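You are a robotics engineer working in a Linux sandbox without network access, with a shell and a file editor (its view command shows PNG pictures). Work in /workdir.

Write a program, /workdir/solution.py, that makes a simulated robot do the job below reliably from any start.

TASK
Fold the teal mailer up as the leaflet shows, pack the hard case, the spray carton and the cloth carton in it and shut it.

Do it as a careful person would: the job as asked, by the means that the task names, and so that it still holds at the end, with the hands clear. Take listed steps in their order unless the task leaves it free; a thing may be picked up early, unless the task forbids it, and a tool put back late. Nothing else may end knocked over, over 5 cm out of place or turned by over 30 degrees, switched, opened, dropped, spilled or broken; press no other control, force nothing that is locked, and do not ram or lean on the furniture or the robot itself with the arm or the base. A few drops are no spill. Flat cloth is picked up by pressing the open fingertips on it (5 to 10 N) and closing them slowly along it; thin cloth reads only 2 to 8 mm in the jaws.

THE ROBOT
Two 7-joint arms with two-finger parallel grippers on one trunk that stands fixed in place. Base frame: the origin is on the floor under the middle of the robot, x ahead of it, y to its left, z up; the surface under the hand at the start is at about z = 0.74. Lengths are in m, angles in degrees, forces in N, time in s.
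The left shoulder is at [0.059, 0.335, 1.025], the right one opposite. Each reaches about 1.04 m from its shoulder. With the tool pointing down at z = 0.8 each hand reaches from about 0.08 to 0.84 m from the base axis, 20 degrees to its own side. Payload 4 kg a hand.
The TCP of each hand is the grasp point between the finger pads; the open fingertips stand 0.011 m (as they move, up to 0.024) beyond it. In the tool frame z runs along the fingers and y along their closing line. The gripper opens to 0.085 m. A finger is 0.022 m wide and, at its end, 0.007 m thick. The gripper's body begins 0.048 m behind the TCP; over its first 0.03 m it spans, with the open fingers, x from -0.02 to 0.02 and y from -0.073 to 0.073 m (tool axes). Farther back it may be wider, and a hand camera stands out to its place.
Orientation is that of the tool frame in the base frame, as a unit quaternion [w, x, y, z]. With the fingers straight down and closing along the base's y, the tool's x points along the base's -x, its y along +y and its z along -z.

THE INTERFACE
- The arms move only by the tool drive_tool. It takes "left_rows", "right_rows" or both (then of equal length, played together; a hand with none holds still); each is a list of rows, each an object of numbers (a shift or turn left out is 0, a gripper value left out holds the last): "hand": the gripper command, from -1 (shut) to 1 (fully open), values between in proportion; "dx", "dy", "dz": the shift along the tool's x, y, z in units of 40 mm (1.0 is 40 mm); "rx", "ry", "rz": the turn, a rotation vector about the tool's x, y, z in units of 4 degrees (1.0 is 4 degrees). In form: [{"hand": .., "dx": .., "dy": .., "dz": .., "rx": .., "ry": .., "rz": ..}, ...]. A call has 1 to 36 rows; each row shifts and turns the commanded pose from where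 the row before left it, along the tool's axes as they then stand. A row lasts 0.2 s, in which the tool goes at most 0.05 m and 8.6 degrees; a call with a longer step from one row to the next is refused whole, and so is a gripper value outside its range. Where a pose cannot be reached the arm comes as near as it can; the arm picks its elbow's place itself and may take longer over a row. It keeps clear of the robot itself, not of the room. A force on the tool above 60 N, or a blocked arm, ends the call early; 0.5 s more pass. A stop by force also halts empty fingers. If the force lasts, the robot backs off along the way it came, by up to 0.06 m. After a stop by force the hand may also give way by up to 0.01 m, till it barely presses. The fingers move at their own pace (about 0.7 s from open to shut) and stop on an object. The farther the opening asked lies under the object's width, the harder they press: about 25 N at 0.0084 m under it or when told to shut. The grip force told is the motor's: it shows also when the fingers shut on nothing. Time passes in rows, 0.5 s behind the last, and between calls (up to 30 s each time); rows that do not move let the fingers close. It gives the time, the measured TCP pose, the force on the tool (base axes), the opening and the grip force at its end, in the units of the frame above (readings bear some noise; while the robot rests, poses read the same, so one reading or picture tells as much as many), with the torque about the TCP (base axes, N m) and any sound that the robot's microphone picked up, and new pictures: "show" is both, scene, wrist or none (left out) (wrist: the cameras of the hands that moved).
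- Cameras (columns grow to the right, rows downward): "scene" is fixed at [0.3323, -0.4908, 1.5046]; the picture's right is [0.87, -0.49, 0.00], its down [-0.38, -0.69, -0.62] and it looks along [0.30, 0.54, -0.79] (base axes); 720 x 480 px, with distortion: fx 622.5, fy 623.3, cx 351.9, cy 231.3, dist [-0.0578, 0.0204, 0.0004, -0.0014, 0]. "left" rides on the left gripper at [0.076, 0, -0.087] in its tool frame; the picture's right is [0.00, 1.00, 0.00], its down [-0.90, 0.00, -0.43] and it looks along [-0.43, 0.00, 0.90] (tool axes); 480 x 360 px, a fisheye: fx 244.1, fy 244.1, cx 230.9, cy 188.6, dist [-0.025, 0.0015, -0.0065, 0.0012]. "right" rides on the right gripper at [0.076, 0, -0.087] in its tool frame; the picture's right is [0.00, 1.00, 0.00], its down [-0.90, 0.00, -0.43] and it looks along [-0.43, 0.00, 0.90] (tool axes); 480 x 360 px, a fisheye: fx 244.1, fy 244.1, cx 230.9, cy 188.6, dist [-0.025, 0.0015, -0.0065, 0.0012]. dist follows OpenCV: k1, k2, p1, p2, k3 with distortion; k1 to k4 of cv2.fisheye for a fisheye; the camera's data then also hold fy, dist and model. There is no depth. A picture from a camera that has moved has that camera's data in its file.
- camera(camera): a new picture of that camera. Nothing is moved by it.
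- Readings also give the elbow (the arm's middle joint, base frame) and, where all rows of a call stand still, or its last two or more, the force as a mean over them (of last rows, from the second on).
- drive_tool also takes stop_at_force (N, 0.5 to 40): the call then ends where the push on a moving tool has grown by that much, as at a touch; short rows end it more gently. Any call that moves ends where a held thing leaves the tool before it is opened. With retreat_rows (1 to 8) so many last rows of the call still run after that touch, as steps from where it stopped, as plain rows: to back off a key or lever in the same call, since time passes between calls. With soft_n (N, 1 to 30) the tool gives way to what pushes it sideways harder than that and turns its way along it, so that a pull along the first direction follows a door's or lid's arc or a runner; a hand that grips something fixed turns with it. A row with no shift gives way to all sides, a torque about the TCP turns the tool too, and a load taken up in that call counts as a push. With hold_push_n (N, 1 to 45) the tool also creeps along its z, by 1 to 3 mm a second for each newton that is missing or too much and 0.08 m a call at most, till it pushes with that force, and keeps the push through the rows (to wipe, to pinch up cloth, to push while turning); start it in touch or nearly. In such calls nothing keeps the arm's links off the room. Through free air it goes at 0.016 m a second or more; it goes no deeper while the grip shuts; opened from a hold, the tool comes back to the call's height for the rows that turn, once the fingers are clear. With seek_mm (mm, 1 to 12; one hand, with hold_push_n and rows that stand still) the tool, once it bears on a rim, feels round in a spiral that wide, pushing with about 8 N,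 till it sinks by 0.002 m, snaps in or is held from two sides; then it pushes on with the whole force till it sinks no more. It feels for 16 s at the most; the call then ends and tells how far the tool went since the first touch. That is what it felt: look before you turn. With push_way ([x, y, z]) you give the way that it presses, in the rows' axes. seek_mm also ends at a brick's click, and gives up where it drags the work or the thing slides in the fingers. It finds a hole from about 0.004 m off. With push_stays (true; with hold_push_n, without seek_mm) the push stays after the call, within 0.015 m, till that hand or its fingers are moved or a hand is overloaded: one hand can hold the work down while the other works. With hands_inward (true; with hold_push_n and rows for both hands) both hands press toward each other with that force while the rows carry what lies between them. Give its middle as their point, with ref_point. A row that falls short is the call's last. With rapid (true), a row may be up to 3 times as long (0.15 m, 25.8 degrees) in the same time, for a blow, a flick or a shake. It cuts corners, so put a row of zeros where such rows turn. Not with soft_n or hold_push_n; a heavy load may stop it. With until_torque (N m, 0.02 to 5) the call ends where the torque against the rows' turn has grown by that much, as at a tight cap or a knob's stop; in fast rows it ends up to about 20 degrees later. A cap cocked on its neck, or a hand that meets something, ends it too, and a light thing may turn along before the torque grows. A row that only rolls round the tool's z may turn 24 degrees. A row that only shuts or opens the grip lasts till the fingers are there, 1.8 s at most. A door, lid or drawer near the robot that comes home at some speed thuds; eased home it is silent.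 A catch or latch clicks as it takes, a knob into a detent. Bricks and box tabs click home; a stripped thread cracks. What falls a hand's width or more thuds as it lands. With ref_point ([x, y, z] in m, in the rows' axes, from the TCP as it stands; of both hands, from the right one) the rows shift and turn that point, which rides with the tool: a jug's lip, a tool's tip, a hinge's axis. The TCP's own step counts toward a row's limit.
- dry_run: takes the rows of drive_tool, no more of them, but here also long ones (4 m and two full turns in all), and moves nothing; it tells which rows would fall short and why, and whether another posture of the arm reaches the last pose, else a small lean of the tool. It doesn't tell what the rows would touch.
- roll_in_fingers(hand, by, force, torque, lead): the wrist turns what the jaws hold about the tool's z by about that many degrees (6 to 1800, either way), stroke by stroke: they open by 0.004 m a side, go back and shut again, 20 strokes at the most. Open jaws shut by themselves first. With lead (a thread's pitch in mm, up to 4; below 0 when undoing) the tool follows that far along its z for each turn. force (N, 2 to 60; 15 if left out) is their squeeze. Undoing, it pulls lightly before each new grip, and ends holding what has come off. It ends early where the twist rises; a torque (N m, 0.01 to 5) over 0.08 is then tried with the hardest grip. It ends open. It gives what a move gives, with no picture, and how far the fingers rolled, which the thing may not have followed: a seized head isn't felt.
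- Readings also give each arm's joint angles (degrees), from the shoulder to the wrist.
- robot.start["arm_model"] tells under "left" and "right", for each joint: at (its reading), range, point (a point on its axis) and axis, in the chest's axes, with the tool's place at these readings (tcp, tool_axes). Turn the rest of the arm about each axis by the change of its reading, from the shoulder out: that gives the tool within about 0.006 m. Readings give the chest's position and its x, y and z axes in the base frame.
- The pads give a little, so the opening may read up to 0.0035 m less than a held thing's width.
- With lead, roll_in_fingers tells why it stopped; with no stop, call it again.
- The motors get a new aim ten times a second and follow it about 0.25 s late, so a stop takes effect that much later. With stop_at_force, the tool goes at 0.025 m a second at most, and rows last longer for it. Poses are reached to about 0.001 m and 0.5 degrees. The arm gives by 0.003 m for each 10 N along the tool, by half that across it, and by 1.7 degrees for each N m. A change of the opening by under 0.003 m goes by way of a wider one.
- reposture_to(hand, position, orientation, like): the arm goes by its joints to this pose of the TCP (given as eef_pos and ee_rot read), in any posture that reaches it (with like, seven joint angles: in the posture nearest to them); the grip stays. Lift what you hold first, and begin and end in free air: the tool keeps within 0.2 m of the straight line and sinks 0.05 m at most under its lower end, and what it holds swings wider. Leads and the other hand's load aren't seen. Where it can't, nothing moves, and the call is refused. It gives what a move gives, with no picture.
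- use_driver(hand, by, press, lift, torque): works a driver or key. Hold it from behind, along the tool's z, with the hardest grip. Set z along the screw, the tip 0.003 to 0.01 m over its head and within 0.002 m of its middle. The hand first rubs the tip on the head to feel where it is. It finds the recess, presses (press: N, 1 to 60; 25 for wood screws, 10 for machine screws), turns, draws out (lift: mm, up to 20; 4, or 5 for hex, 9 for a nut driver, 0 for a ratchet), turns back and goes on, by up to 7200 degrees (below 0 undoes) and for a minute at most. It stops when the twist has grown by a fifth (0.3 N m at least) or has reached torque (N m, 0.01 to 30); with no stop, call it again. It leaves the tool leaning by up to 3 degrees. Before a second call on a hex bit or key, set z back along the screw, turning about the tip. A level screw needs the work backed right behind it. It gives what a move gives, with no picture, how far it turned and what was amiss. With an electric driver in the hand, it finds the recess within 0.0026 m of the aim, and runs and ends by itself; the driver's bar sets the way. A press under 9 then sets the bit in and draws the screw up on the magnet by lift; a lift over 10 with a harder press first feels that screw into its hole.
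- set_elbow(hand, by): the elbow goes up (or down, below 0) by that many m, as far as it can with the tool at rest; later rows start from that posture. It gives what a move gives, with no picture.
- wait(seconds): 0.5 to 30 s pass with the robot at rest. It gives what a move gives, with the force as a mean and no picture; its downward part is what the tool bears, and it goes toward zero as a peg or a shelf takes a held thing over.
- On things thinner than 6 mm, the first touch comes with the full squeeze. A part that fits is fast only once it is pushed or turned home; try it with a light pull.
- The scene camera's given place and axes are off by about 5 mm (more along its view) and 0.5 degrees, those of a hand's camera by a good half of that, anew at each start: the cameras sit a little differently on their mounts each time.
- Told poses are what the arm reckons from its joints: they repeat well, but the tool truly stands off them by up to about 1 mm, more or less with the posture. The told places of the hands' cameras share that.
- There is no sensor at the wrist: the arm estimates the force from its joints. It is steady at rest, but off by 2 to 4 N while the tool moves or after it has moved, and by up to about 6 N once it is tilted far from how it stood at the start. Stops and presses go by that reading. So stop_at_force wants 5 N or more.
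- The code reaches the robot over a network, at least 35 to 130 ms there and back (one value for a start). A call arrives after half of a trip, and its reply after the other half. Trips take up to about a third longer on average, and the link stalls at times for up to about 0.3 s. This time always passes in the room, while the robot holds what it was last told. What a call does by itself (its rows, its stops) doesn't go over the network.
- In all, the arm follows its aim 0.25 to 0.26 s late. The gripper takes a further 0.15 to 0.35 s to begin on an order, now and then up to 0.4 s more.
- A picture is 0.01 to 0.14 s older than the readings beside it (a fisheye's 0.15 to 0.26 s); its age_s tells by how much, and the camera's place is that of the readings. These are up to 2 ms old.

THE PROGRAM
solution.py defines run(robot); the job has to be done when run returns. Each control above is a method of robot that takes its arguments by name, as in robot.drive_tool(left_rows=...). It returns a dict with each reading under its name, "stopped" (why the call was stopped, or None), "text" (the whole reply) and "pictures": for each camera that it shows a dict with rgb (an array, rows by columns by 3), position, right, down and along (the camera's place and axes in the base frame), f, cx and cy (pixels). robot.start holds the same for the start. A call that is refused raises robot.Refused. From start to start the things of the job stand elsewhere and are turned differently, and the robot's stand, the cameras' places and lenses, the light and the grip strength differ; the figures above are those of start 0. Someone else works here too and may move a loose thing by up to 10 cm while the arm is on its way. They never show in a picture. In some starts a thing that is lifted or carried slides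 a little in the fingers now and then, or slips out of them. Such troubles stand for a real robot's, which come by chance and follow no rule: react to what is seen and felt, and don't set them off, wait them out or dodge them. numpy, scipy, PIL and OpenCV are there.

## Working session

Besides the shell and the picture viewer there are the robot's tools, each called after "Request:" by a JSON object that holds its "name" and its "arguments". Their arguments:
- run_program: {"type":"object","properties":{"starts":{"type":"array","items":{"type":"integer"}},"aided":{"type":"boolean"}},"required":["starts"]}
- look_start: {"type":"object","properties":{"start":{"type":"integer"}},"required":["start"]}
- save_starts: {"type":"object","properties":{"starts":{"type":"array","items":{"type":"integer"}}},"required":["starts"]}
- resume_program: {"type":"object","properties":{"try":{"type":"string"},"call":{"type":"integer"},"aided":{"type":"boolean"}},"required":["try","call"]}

Start 0 reads:
t: 0.0
left_eef_pos: [0.4926, 0.2297, 1.0132]
left_ee_rot: [0.0, 0.0, 1.0, 0.0]
left_ft_force: [0.0, 0.0, 0.0]
left_ft_torque: [0.0, 0.0, 0.0]
left_gripper_width: 0.0853
left_finger_force: 0.1
left_joint angles: [-14.2, 25.4, -40.9, 86.8, 17.0, 74.2, 151.4]
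left_elbow: [0.2291, 0.38, 1.4073]
right_eef_pos: [0.5293, -0.1218, 0.9846]
right_ee_rot: [0.0, 0.0, 1.0, 0.001]
right_ft_force: [0.0, 0.0, 0.0]
right_ft_torque: [0.0, 0.0, 0.0]
right_gripper_width: 0.0853
right_finger_force: 0.1
right_joint angles: [4.3, 34.7, -34.6, 76.0, 19.5, 75.1, 141.0]
right_elbow: [0.2972, -0.3191, 1.373]
chest position: [0.0, 0.0, 1.0249]
chest axes: [[1.0, 0.0, 0.0], [0.0, 1.0, 0.0], [0.0, 0.0, 1.0]]
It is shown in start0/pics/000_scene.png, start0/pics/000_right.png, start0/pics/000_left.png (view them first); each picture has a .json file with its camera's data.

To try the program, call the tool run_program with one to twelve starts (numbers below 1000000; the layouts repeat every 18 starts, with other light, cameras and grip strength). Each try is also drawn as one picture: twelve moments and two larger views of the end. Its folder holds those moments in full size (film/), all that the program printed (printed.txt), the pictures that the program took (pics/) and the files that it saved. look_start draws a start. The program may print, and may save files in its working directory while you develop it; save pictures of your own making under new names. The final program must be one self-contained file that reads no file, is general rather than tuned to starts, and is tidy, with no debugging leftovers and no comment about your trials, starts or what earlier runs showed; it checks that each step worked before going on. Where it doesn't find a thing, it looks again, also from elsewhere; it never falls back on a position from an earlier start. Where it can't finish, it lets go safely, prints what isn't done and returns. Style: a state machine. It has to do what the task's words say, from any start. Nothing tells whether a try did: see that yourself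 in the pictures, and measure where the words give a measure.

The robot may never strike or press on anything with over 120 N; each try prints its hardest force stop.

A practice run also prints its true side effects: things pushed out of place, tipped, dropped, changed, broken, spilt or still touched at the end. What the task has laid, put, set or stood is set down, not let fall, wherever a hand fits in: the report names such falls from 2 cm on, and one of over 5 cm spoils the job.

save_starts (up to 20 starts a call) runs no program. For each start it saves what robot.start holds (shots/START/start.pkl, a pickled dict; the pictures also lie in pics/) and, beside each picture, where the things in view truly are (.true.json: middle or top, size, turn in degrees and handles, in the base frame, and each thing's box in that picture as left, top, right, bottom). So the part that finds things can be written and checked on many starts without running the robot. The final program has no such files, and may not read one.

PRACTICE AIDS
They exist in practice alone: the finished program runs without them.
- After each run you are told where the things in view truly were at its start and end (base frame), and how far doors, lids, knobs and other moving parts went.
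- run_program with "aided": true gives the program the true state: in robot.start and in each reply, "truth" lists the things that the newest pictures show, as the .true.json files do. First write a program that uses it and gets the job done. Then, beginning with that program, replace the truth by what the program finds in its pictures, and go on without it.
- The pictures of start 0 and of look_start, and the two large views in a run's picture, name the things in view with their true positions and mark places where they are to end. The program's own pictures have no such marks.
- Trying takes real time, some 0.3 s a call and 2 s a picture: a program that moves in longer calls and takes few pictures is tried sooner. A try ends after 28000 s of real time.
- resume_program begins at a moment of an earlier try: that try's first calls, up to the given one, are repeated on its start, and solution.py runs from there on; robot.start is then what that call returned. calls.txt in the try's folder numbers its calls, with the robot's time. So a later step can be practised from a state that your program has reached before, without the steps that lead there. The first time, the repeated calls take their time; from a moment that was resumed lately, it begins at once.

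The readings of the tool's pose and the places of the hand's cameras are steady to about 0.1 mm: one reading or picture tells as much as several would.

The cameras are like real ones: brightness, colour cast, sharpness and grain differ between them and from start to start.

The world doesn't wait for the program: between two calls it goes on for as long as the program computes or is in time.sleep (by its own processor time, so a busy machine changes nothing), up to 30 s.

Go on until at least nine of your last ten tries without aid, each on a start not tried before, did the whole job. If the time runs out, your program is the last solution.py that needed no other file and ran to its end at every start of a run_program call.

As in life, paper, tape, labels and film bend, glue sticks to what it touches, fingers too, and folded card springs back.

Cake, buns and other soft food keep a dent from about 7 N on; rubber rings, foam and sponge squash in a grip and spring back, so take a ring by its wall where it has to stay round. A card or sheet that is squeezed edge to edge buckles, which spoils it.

```bash
cd /workdir; ls -laR . | head -50; cat start0/pics/*.json; nproc; free -g; python3 -c "import cv2, scipy, numpy; print(cv2.__version__, scipy.__version__, numpy.__version__)"
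```

```text
.:
total 16
drwxr-xr-x  4 agent agent 4096 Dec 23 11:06 .
drwxr-xr-x 22 root  root  4096 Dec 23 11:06 ..
drwxr-xr-x  2 agent agent 4096 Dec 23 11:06 pics
drwxr-xr-x  3 agent agent 4096 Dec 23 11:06 start0

./pics:
total 8
drwxr-xr-x 2 agent agent 4096 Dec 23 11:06 .
drwxr-xr-x 4 agent agent 4096 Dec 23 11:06 ..

./start0:
total 12
drwxr-xr-x 3 agent agent 4096 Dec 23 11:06 .
drwxr-xr-x 4 agent agent 4096 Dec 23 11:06 ..
drwxr-xr-x 2 agent agent 4096 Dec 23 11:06 pics

./start0/pics:
total 1104
drwxr-xr-x 2 agent agent   4096 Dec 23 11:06 .
drwxr-xr-x 3 agent agent   4096 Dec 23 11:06 ..
-rw-r--r-- 1 agent agent    268 Jan  1  1970 000_left.json
-rw-r--r-- 1 agent agent 279940 Jan  1  1970 000_left.png
-rw-r--r-- 1 agent agent    271 Jan  1  1970 000_right.json
-rw-r--r-- 1 agent agent 269756 Jan  1  1970 000_right.png
-rw-r--r-- 1 agent agent    275 Jan  1  1970 000_scene.json
-rw-r--r-- 1 agent agent 556562 Jan  1  1970 000_scene.png
{"position": [0.4161, 0.2291, 1.1001], "right": [-0.001, 1.0, 0.0006], "down": [0.9023, 0.0007, 0.431], "along": [0.431, 0.0009, -0.9023], "f": 244.1, "cx": 230.9, "cy": 188.6, "fy": 244.1, "dist": [-0.025, 0.0015, -0.0065, 0.0012], "model": "fisheye", "age_s": 0.167}{"position": [0.4528, -0.1231, 1.0709], "right": [-0.0012, 1.0, 0.0009], "down": [0.9022, 0.0008, 0.4311], "along": [0.4311, 0.0014, -0.9022], "f": 244.1, "cx": 230.9, "cy": 188.6, "fy": 244.1, "dist": [-0.025, 0.0015, -0.0065, 0.0012], "model": "fisheye", "age_s": 0.23}{"position": [0.3323, -0.4908, 1.5046], "right": [0.8735, -0.4868, 0.0], "down": [-0.3826, -0.6866, -0.6182], "along": [0.3009, 0.54, -0.786], "f": 622.5, "cx": 351.9, "cy": 231.3, "fy": 623.3, "dist": [-0.0578, 0.0204, 0.0004, -0.0014, 0], "model": "radial", "age_s": 0.083}2
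               total        used        free      shared  buff/cache   available
Mem:               3           0           3           0           0           3
Swap:              0           0           0
4.12.0 1.16.1 2.3.5
```

View /workdir/start0/pics/000_scene.png

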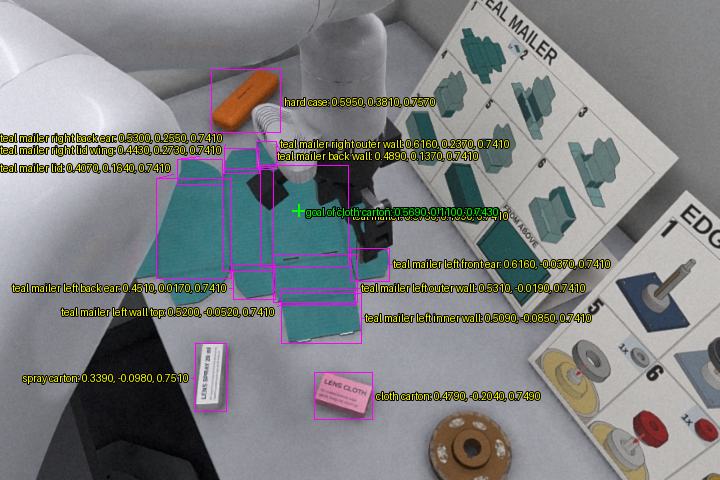

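View /workdir/start0/pics/000_right.png

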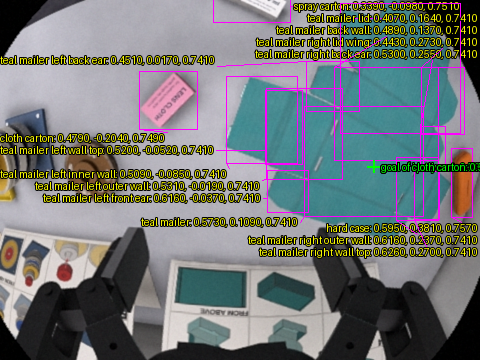

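View /workdir/start0/pics/000_left.png

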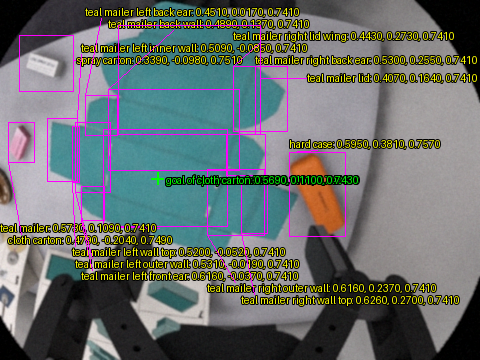

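Request:
{"name": "save_starts", "arguments": {"starts": [0,1,2,3,4,5,6,7,8,9,10,11,12,13,14,15,16,17]}}

```text
shots/0: start.pkl, pics/000_scene.true.json, pics/000_right.true.json, pics/000_left.true.json
shots/1: start.pkl, pics/000_scene.true.json, pics/000_right.true.json, pics/000_left.true.json
shots/2: start.pkl, pics/000_scene.true.json, pics/000_right.true.json, pics/000_left.true.json
shots/3: start.pkl, pics/000_scene.true.json, pics/000_right.true.json, pics/000_left.true.json
shots/4: start.pkl, pics/000_scene.true.json, pics/000_right.true.json, pics/000_left.true.json
shots/5: start.pkl, pics/000_scene.true.json, pics/000_right.true.json, pics/000_left.true.json
shots/6: start.pkl, pics/000_scene.true.json, pics/000_right.true.json, pics/000_left.true.json
shots/7: start.pkl, pics/000_scene.true.json, pics/000_right.true.json, pics/000_left.true.json
shots/8: start.pkl, pics/000_scene.true.json, pics/000_right.true.json, pics/000_left.true.json
shots/9: start.pkl, pics/000_scene.true.json, pics/000_right.true.json, pics/000_left.true.json
shots/10: start.pkl, pics/000_scene.true.json, pics/000_right.true.json, pics/000_left.true.json
shots/11: start.pkl, pics/000_scene.true.json, pics/000_right.true.json, pics/000_left.true.json
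shots/12: start.pkl, pics/000_scene.true.json, pics/000_right.true.json, pics/000_left.true.json
shots/13: start.pkl, pics/000_scene.true.json, pics/000_right.true.json, pics/000_left.true.json
shots/14: start.pkl, pics/000_scene.true.json, pics/000_right.true.json, pics/000_left.true.json
shots/15: start.pkl, pics/000_scene.true.json, pics/000_right.true.json, pics/000_left.true.json
shots/16: start.pkl, pics/000_scene.true.json, pics/000_right.true.json, pics/000_left.true.json
shots/17: start.pkl, pics/000_scene.true.json, pics/000_right.true.json, pics/000_left.true.json
```

```bash
cd /workdir; ls -R shots/0; cat shots/0/pics/000_scene.true.json; echo; python3 -c "
import pickle
d=pickle.load(open('shots/0/start.pkl','rb'))
for k,v in d.items():
    if k=='pictures':
        for c,p in v.items(): print(c,{a:(b if a!='rgb' else b.shape) for a,b in p.items()})
    else: print(k,':',v)
"
```

```text
shots/0:
pics
start.pkl

shots/0/pics:
000_left.json
000_left.png
000_left.true.json
000_right.json
000_right.png
000_right.true.json
000_scene.json
000_scene.png
000_scene.true.json
{"time_s": 0.0, "things": [{"name": "teal mailer", "centre": [0.573, 0.109, 0.741], "size": [0.206, 0.113, 0.003], "yaw": 72.0, "tilt": 0, "foot_top_z": [0.74, 0.743], "box": [260, 165, 348, 266]}, {"name": "hard case", "centre": [0.595, 0.381, 0.757], "size": [0.155, 0.052, 0.034], "yaw": -149.0, "tilt": 0, "foot_top_z": [0.74, 0.774], "box": [211, 69, 280, 132]}, {"name": "teal mailer inside", "top": [0.569, 0.11, 0.743], "size": [0.162, 0.086], "yaw": 72.0}, {"name": "spray carton", "centre": [0.339, -0.098, 0.751], "size": [0.085, 0.028, 0.022], "yaw": 63.0, "tilt": 0, "foot_top_z": [0.74, 0.762], "box": [195, 343, 226, 411]}, {"name": "cloth carton", "centre": [0.479, -0.204, 0.749], "size":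 [0.066, 0.038, 0.018], "yaw": -47.0, "tilt": 0, "foot_top_z": [0.74, 0.758], "box": [314, 372, 372, 419]}, {"name": "teal mailer left inner wall", "centre": [0.509, -0.085, 0.741], "handles": [[0.501, -0.107, 0.741]], "moves": "turns", "axis": [-0.95, 0.31, 0.0], "pivot": [0.519, -0.056, 0.741], "now": 0.0, "shut_open": [90.0, 0.0], "box": [281, 293, 361, 343]}, {"name": "teal mailer left wall top", "centre": [0.52, -0.052, 0.741], "moves": "turns", "axis": [-0.95, 0.31, 0.0], "pivot": [0.521, -0.049, 0.741], "now": 0.0, "shut_open": [90.0, 0.0], "box": [281, 289, 355, 305]}, {"name": "teal mailer left outer wall", "centre": [0.531, -0.019, 0.741], "moves": "turns", "axis": [-0.95, 0.31, 0.0], "pivot": [0.541, 0.011, 0.741], "now": -0.0, "shut_open": [90.0, 0.0], "box": [273, 254, 357, 302]}, {"name": "teal mailer left front ear", "centre": [0.616, -0.037, 0.741], "handles": [[0.606, -0.054, 0.741]], "moves": "turns", "axis": [-0.95, 0.31, 0.0], "pivot": [0.626, -0.014, 0.741], "now": -0.0, "shut_open": [90.0, 0.0], "box": [350, 248, 389, 281]}, {"name": "teal mailer right back ear", "centre": [0.53, 0.255, 0.741], "handles": [[0.54, 0.272, 0.741]], "moves": "turns", "axis": [0.95, -0.31, 0.0], "pivot": [0.52, 0.232, 0.741], "now": 0.0, "shut_open": [90.0, 0.0], "box": [224, 148, 259, 173]}, {"name": "teal mailer right lid wing", "centre": [0.443, 0.273, 0.741], "handles": [[0.44, 0.298, 0.741]], "moves": "turns", "axis": [0.95, -0.31, 0.0], "pivot": [0.438, 0.251, 0.741], "now": 0.0, "shut_open": [90.0, 0.0], "box": [177, 159, 222, 184]}, {"name": "teal mailer back wall", "centre": [0.489, 0.137, 0.741], "moves": "turns", "axis": [0.31, 0.95, 0.0], "pivot": [0.519, 0.127, 0.741], "now": -0.0, "shut_open": [90.0, 0.0], "box": [222, 169, 273, 271]}, {"name": "teal mailer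 left back ear", "centre": [0.451, 0.017, 0.741], "handles": [[0.449, -0.002, 0.741]], "moves": "turns", "axis": [-0.95, 0.31, 0.0], "pivot": [0.457, 0.042, 0.741], "now": 0.0, "shut_open": [90.0, 0.0], "box": [233, 264, 275, 299]}, {"name": "teal mailer lid", "centre": [0.407, 0.164, 0.741], "moves": "turns", "axis": [0.31, 0.95, 0.0], "pivot": [0.46, 0.146, 0.741], "now": -0.0, "shut_open": [90.0, 0.0], "box": [156, 178, 231, 278]}, {"name": "teal mailer right outer wall", "centre": [0.616, 0.237, 0.741], "moves": "turns", "axis": [0.95, -0.31, 0.0], "pivot": [0.606, 0.207, 0.741], "now": -0.0, "shut_open": [90.0, 0.0], "box": [256, 141, 276, 167]}, {"name": "teal mailer right wall top", "centre": [0.626, 0.27, 0.741], "moves": "turns", "axis": [0.95, -0.31, 0.0], "pivot": [0.625, 0.267, 0.741], "now": 0.0, "shut_open": [90.0, 0.0]}]}
stopped : None
text : t: 0.0
left_eef_pos: [0.4926, 0.2297, 1.0132]
left_ee_rot: [0.0, 0.0, 1.0, 0.0]
left_ft_force: [0.0, 0.0, 0.0]
left_ft_torque: [0.0, 0.0, 0.0]
left_gripper_width: 0.0853
left_finger_force: 0.1
left_joint angles: [-14.2, 25.4, -40.9, 86.8, 17.0, 74.2, 151.4]
left_elbow: [0.2291, 0.38, 1.4073]
right_eef_pos: [0.5293, -0.1218, 0.9846]
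right_ee_rot: [0.0, 0.0, 1.0, 0.001]
right_ft_force: [0.0, 0.0, 0.0]
right_ft_torque: [0.0, 0.0, 0.0]
right_gripper_width: 0.0853
right_finger_force: 0.1
right_joint angles: [4.3, 34.7, -34.6, 76.0, 19.5, 75.1, 141.0]
right_elbow: [0.2972, -0.3191, 1.373]
chest position: [0.0, 0.0, 1.0249]
chest axes: [[1.0, 0.0, 0.0], [0.0, 1.0, 0.0], [0.0, 0.0, 1.0]]
t : 0.0
left_eef_pos : [0.4926, 0.2297, 1.0132]
left_ee_rot : [0.0, 0.0, 1.0, 0.0]
left_ft_force : [0.0, 0.0, 0.0]
left_ft_torque : [0.0, 0.0, 0.0]
left_gripper_width : 0.0853
left_finger_force : 0.1
left_joint angles : [-14.2, 25.4, -40.9, 86.8, 17.0, 74.2, 151.4]
left_elbow : [0.2291, 0.38, 1.4073]
right_eef_pos : [0.5293, -0.1218, 0.9846]
right_ee_rot : [0.0, 0.0, 1.0, 0.001]
right_ft_force : [0.0, 0.0, 0.0]
right_ft_torque : [0.0, 0.0, 0.0]
right_gripper_width : 0.0853
right_finger_force : 0.1
right_joint angles : [4.3, 34.7, -34.6, 76.0, 19.5, 75.1, 141.0]
right_elbow : [0.2972, -0.3191, 1.373]
chest position : [0.0, 0.0, 1.0249]
chest axes : [[1.0, 0.0, 0.0], [0.0, 1.0, 0.0], [0.0, 0.0, 1.0]]
scene {'position': array([ 0.3323, -0.4908,  1.5046]), 'right': array([ 0.8735, -0.4868,  0.    ]), 'down': array([-0.3826, -0.6866, -0.6182]), 'along': array([ 0.3009,  0.54  , -0.786 ]), 'f': 622.5, 'cx': 351.9, 'cy': 231.3, 'fy': 623.3, 'dist': array([-0.0578,  0.0204,  0.0004, -0.0014,  0.    ]), 'model': 'radial', 'age_s': 0.083, 'rgb': (480, 720, 3)}
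right {'position': array([ 0.4528, -0.1231,  1.0709]), 'right': array([-1.2e-03,  1.0e+00,  9.0e-04]), 'down': array([9.022e-01, 8.000e-04, 4.311e-01]), 'along': array([ 0.4311,  0.0014, -0.9022]), 'f': 244.1, 'cx': 230.9, 'cy': 188.6, 'fy': 244.1, 'dist': array([-0.025 ,  0.0015, -0.0065,  0.0012]), 'model': 'fisheye', 'age_s': 0.23, 'rgb': (360, 480, 3)}
left {'position': array([0.4161, 0.2291, 1.1001]), 'right': array([-1.e-03,  1.e+00,  6.e-04]), 'down': array([9.023e-01, 7.000e-04, 4.310e-01]), 'along': array([ 4.310e-01,  9.000e-04, -9.023e-01]), 'f': 244.1, 'cx': 230.9, 'cy': 188.6, 'fy': 244.1, 'dist': array([-0.025 ,  0.0015, -0.0065,  0.0012]), 'model': 'fisheye', 'age_s': 0.167, 'rgb': (360, 480, 3)}
arm_model : {'left': {'at': [-14.24, 25.37, -40.92, 86.8, 17.01, 74.16, 151.39], 'range': [[-175.0, 175.0], [-126.0, 126.0], [-175.0, 175.0], [2.0, 145.0], [-175.0, 175.0], [-117.0, 117.0], [-175.0, 175.0]], 'point': [[0.06, 0.33, -0.1284], [0.0587, 0.3352, 0.0], [0.1445, 0.3636, 0.1901], [0.2294, 0.3801, 0.382], [0.403, 0.2786, 0.3269], [0.4924, 0.2296, 0.298], [0.4924, 0.2296, 0.1306]], 'axis': [[0.0, 0.0, -1.0], [-0.2459, 0.9693, 0.0], [0.4153, 0.1054, 0.9036], [0.3879, 0.8779, -0.2806], [0.8447, -0.4604, -0.2728], [0.4788, 0.8779, 0.0009], [0.0006, 0.0007, -1.0]], 'slides': [False, False, False, False, False, False, False], 'tcp': [0.4925, 0.2297, -0.0115], 'tool_axes': [[-1.0, 0.0, -0.0006], [0.0, 1.0, 0.0007], [0.0006, 0.0007, -1.0]]}, 'right': {'at': [4.29, 34.73, -34.58, 76.01, 19.52, 75.07, 141.01], 'range': [[-175.0, 175.0], [-126.0, 126.0], [-175.0, 175.0], [2.0, 145.0], [-175.0, 175.0], [-117.0, 117.0], [-175.0, 175.0]], 'point': [[0.06, -0.33, -0.1284], [0.0604, -0.3354, 0.0], [0.1804, -0.3328, 0.1729], [0.2966, -0.3188, 0.3478], [0.4497, -0.1869, 0.2964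], [0.5292, -0.1223, 0.2692], [0.5292, -0.122, 0.1018]], 'axis': [[0.0, 0.0, 1.0], [-0.0748, 0.9972, 0.0], [-0.5682, -0.0426, -0.8218], [-0.5267, 0.7862, 0.3234], [-0.7509, -0.6086, 0.2566], [-0.6296, 0.777, 0.0004], [-0.0006, -0.001, 1.0]], 'slides': [False, False, False, False, False, False, False], 'tcp': [0.5292, -0.1219, -0.0403], 'tool_axes': [[-1.0, -0.0004, -0.0006], [-0.0004, 1.0, 0.001], [0.0006, 0.001, -1.0]]}}
```

```bash
cd /workdir; cat > tr.py <<'E'
import json,glob,numpy as np
def truth(s):
    T={}
    for c in ['scene','left','right']:
        for t in json.load(open(f'shots/{s}/pics/000_{c}.true.json'))['things']:
            T[t['name']]=t
    return T
if __name__=='__main__':
  import pickle
  for s in range(18):
    T=truth(s)
    d=pickle.load(open(f'shots/{s}/start.pkl','rb'))
    print('==',s,d['left_eef_pos'],d['right_eef_pos'],d['chest position'],d['scene']['position'])
    for n,t in T.items():
        if 'moves' not in t: print('  ',n,t.get('centre',t.get('top')),t['size'],t['yaw'],t.get('foot_top_z'))
E
python3 tr.py
python3 -c "
from PIL import Image
for k in range(2):
  W=Image.new('RGB',(720*3,480*3))
  for i in range(9):
    W.paste(Image.open(f'shots/{k*9+i}/pics/000_scene.png'),(720*(i%3),480*(i//3)))
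  W.save(f'pics/all{k}.png')
"
```

```text
Traceback (most recent call last):
  File "/workdir/tr.py", line 13, in <module>
    print('==',s,d['left_eef_pos'],d['right_eef_pos'],d['chest position'],d['scene']['position'])
                                                                          ~^^^^^^^^^
KeyError: 'scene'
```

View /workdir/pics/all0.png

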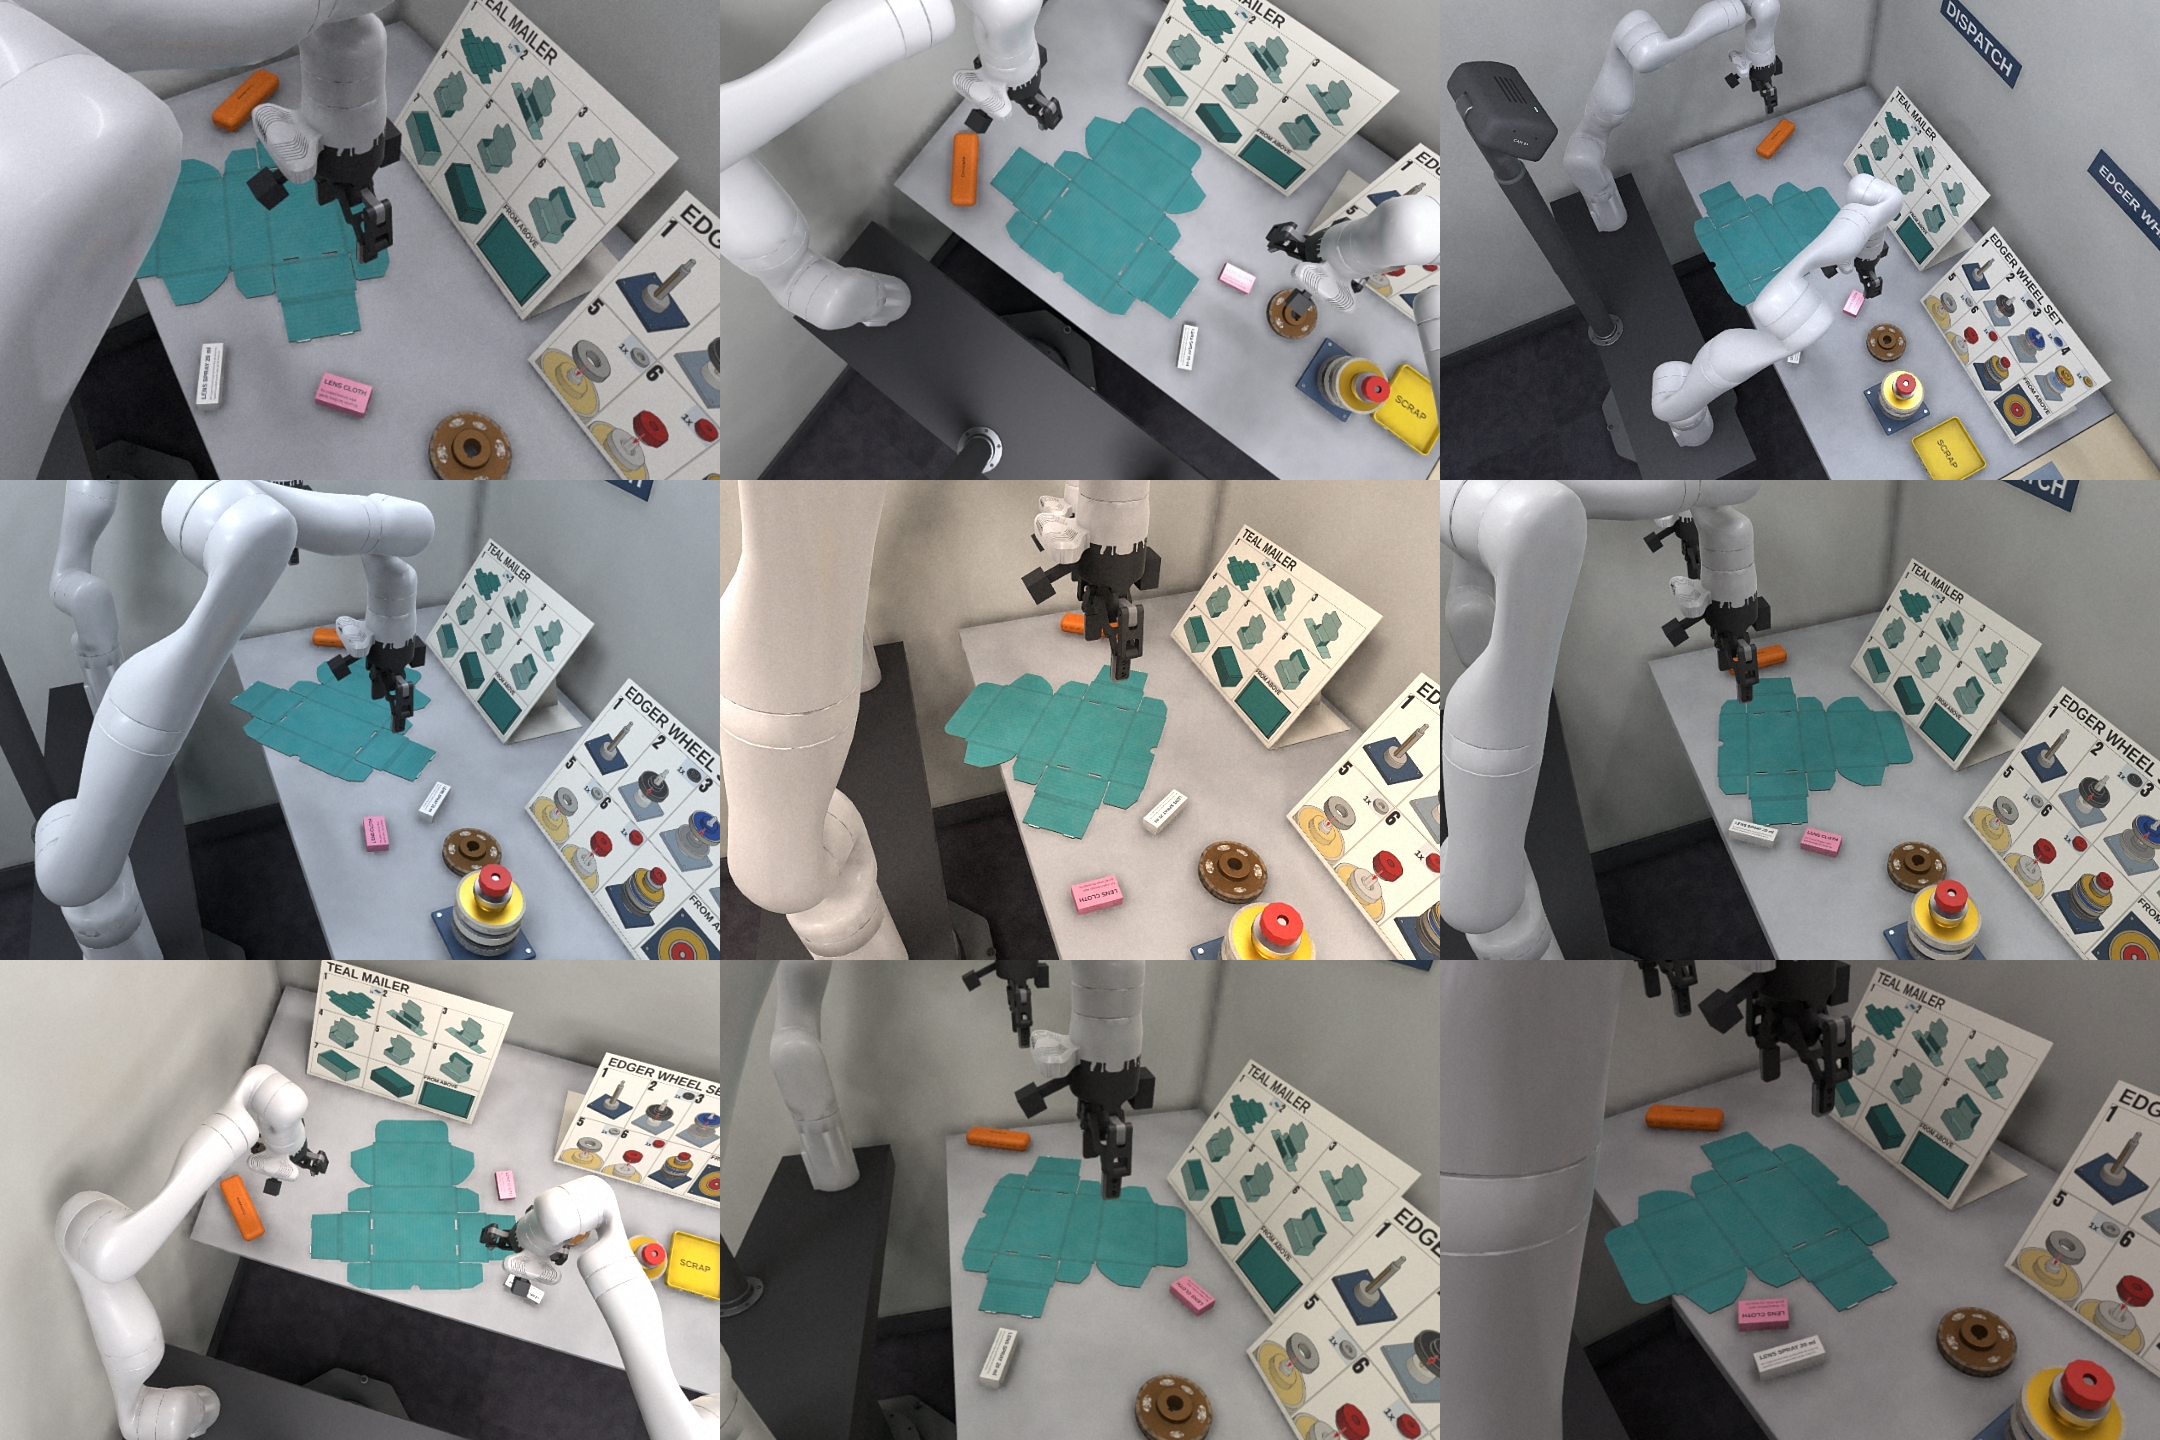

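View /workdir/pics/all1.png

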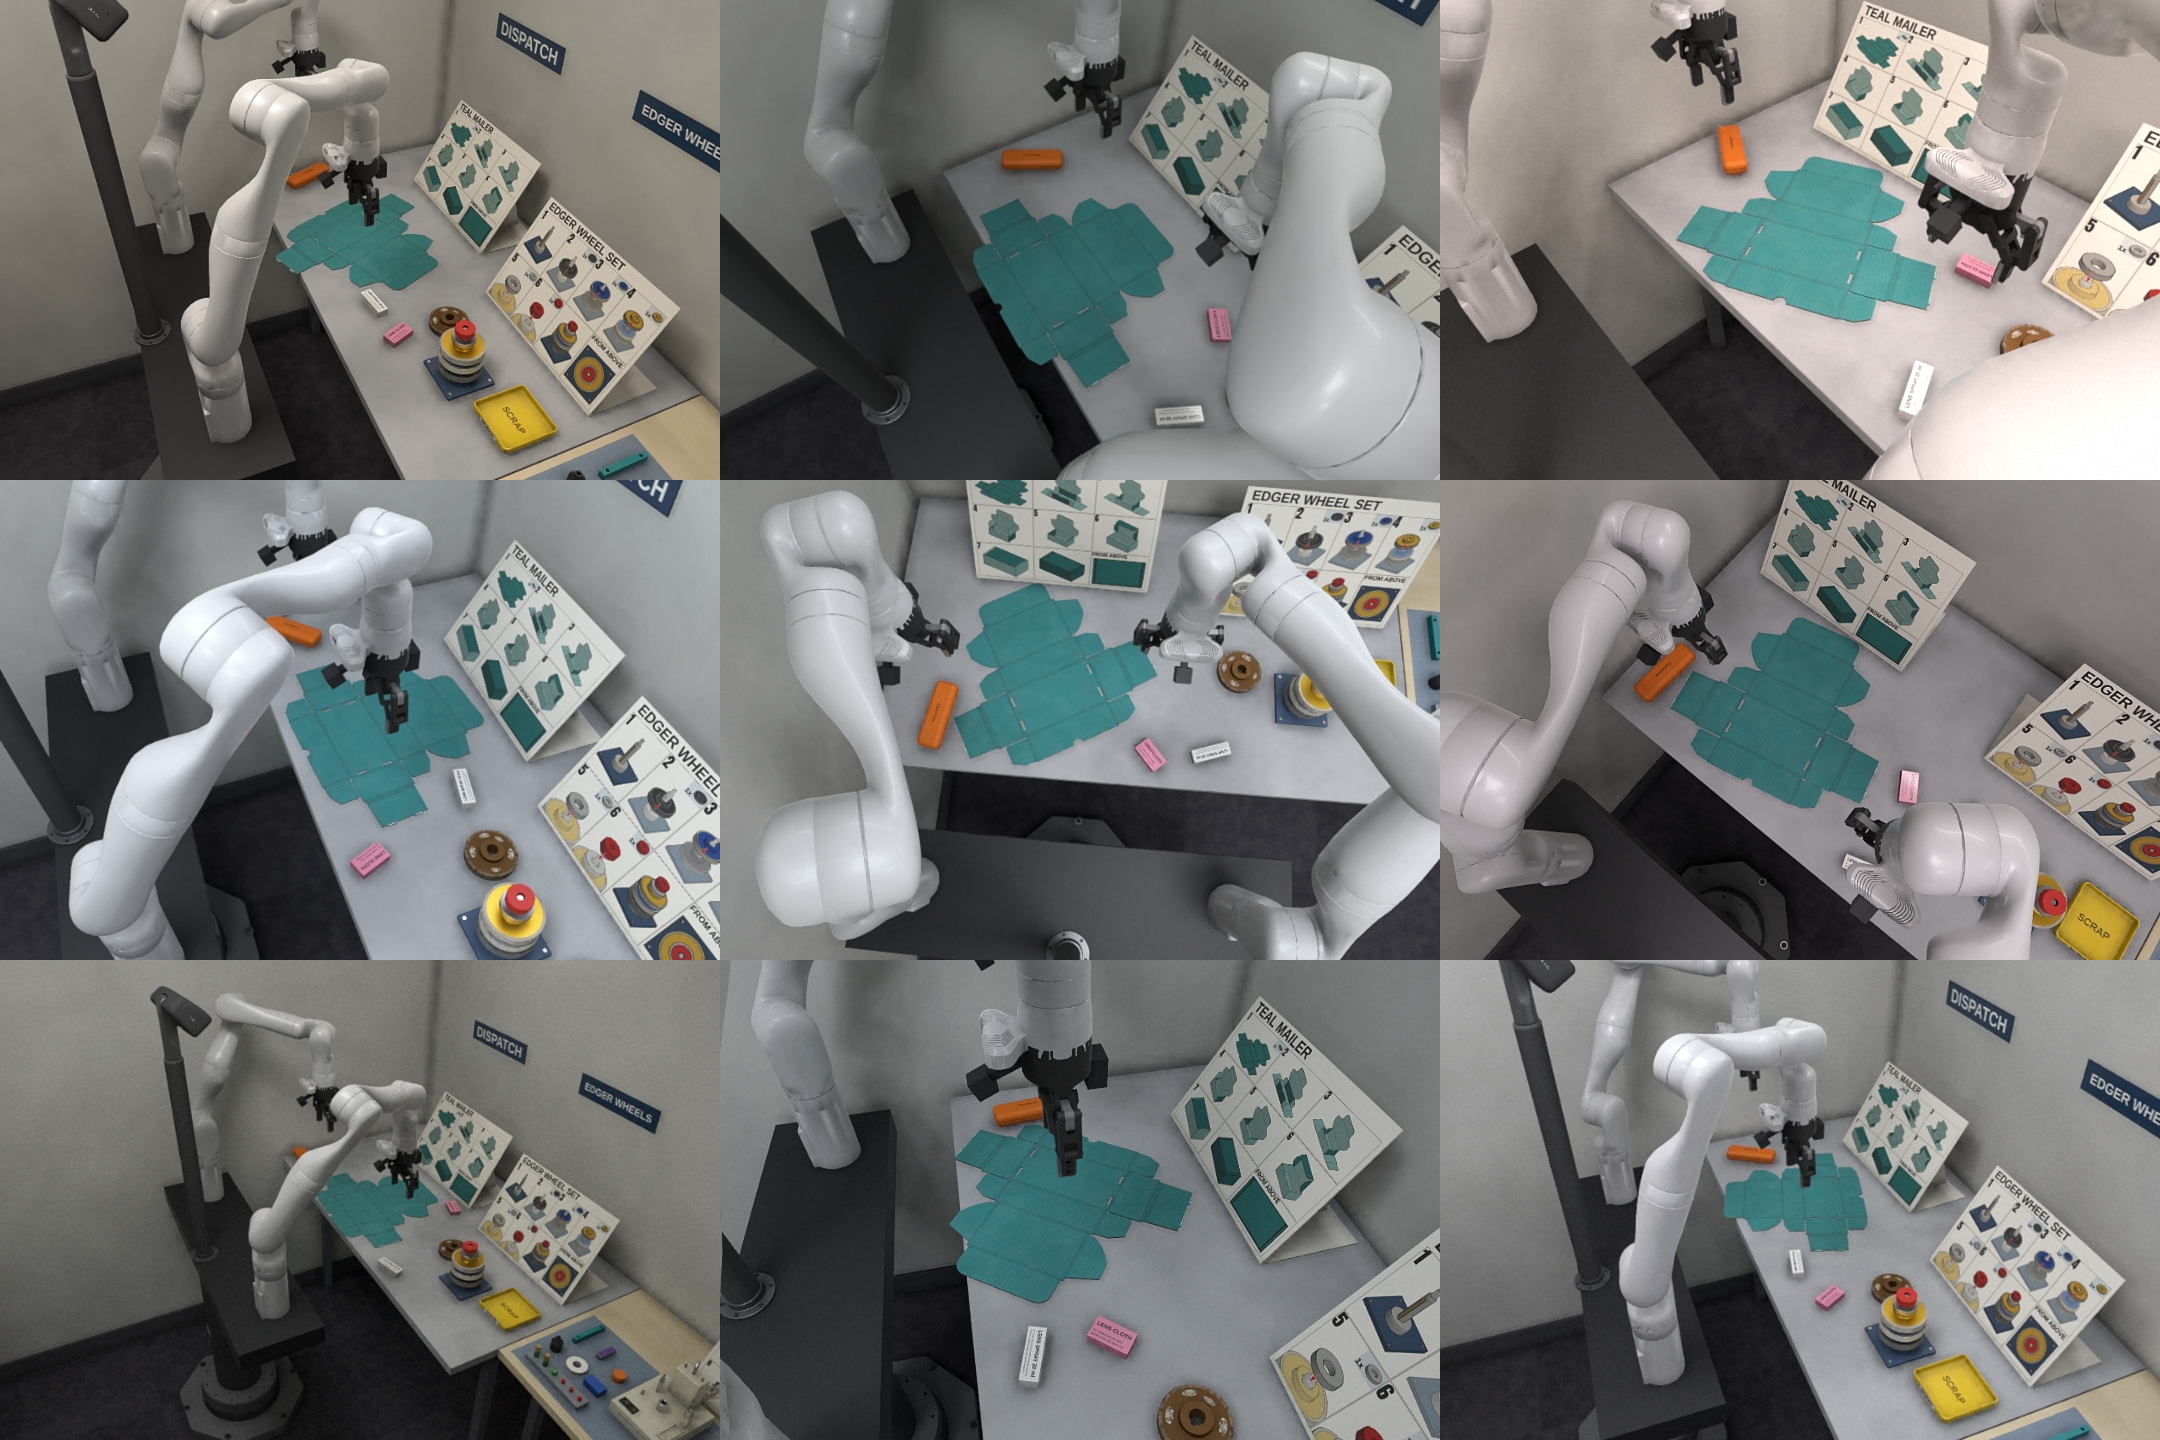

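```bash
cd /workdir; sed -i "s/d\['scene'\]/d['pictures']['scene']/" tr.py; python3 - <<'E'
from tr import *
import pickle
for s in range(18):
    T=truth(s)
    d=pickle.load(open(f'shots/{s}/start.pkl','rb'))
    m=T['teal mailer']; l=T.get('teal mailer lid')
    v=np.array(l['centre'])-m['centre']
    print(s,'chest',d['chest position'],'M',m['centre'],m['size'],'liddir %.0f'%np.degrees(np.arctan2(v[1],v[0])),*[ (n[:4],T[n]['centre'][:2],T[n]['yaw']) for n in ['hard case','spray carton','cloth carton'] if n in T])
print(set(tuple(truth(s)[n]['size']) for s in range(18) for n in ['hard case','spray carton','cloth carton'] if n in truth(s)))
# local geometry
from collections import defaultdict
G=defaultdict(list)
for s in range(18):
    T=truth(s)
    c=np.array(T['teal mailer']['centre']); v=np.array(T['teal mailer lid']['centre'])-c; v[2]=0; v/=np.linalg.norm(v)
    u=np.array([v[1],-v[0],0]); R=np.array([u,v,[0,0,1]])
    for n,t in T.items():
        if n.startswith('teal'):
            for k in ['centre','pivot','top']:
                if k in t: G[n,k].append(R@(np.array(t[k])-c))
            if 'handles' in t:
                for i,h in enumerate(t['handles']): G[n,'h%d'%i].append(R@(np.array(h)-c))
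            if 'axis' in t: G[n,'axis'].append(R@np.array(t['axis'])/1000); G[n,'rng'].append(np.array(t['shut_open']+[t['now']])/1000)
last=None
for (n,k),v in sorted(G.items()):
    if n!=last: print();print(n[12:].ljust(18),len(v),end=' ');last=n
    print(k,np.round(np.mean(v,0)*1000,1).tolist(),end=' ')
E
```

```text
0 chest [0.0, 0.0, 1.0249] M [0.573, 0.109, 0.741] [0.206, 0.113, 0.003] liddir 162 ('hard', [0.595, 0.381], -149.0) ('spra', [0.339, -0.098], 63.0) ('clot', [0.479, -0.204], -47.0)Traceback (most recent call last):
  File "<stdin>", line 7, in <module>
TypeError: 'NoneType' object is not subscriptable
```

```bash
cd /workdir; python3 - <<'E'
from PIL import Image
a=Image.open('shots/0/pics/000_scene.png').crop((380,0,700,330)).resize((960,990),Image.LANCZOS)
b=Image.open('shots/6/pics/000_scene.png').crop((290,0,530,340)).resize((720,1020),Image.LANCZOS)
W=Image.new('RGB',(1680,1020));W.paste(a,(0,0));W.paste(b,(960,0));W.save('pics/leaf.png')
E
```

```text
(no output)
```

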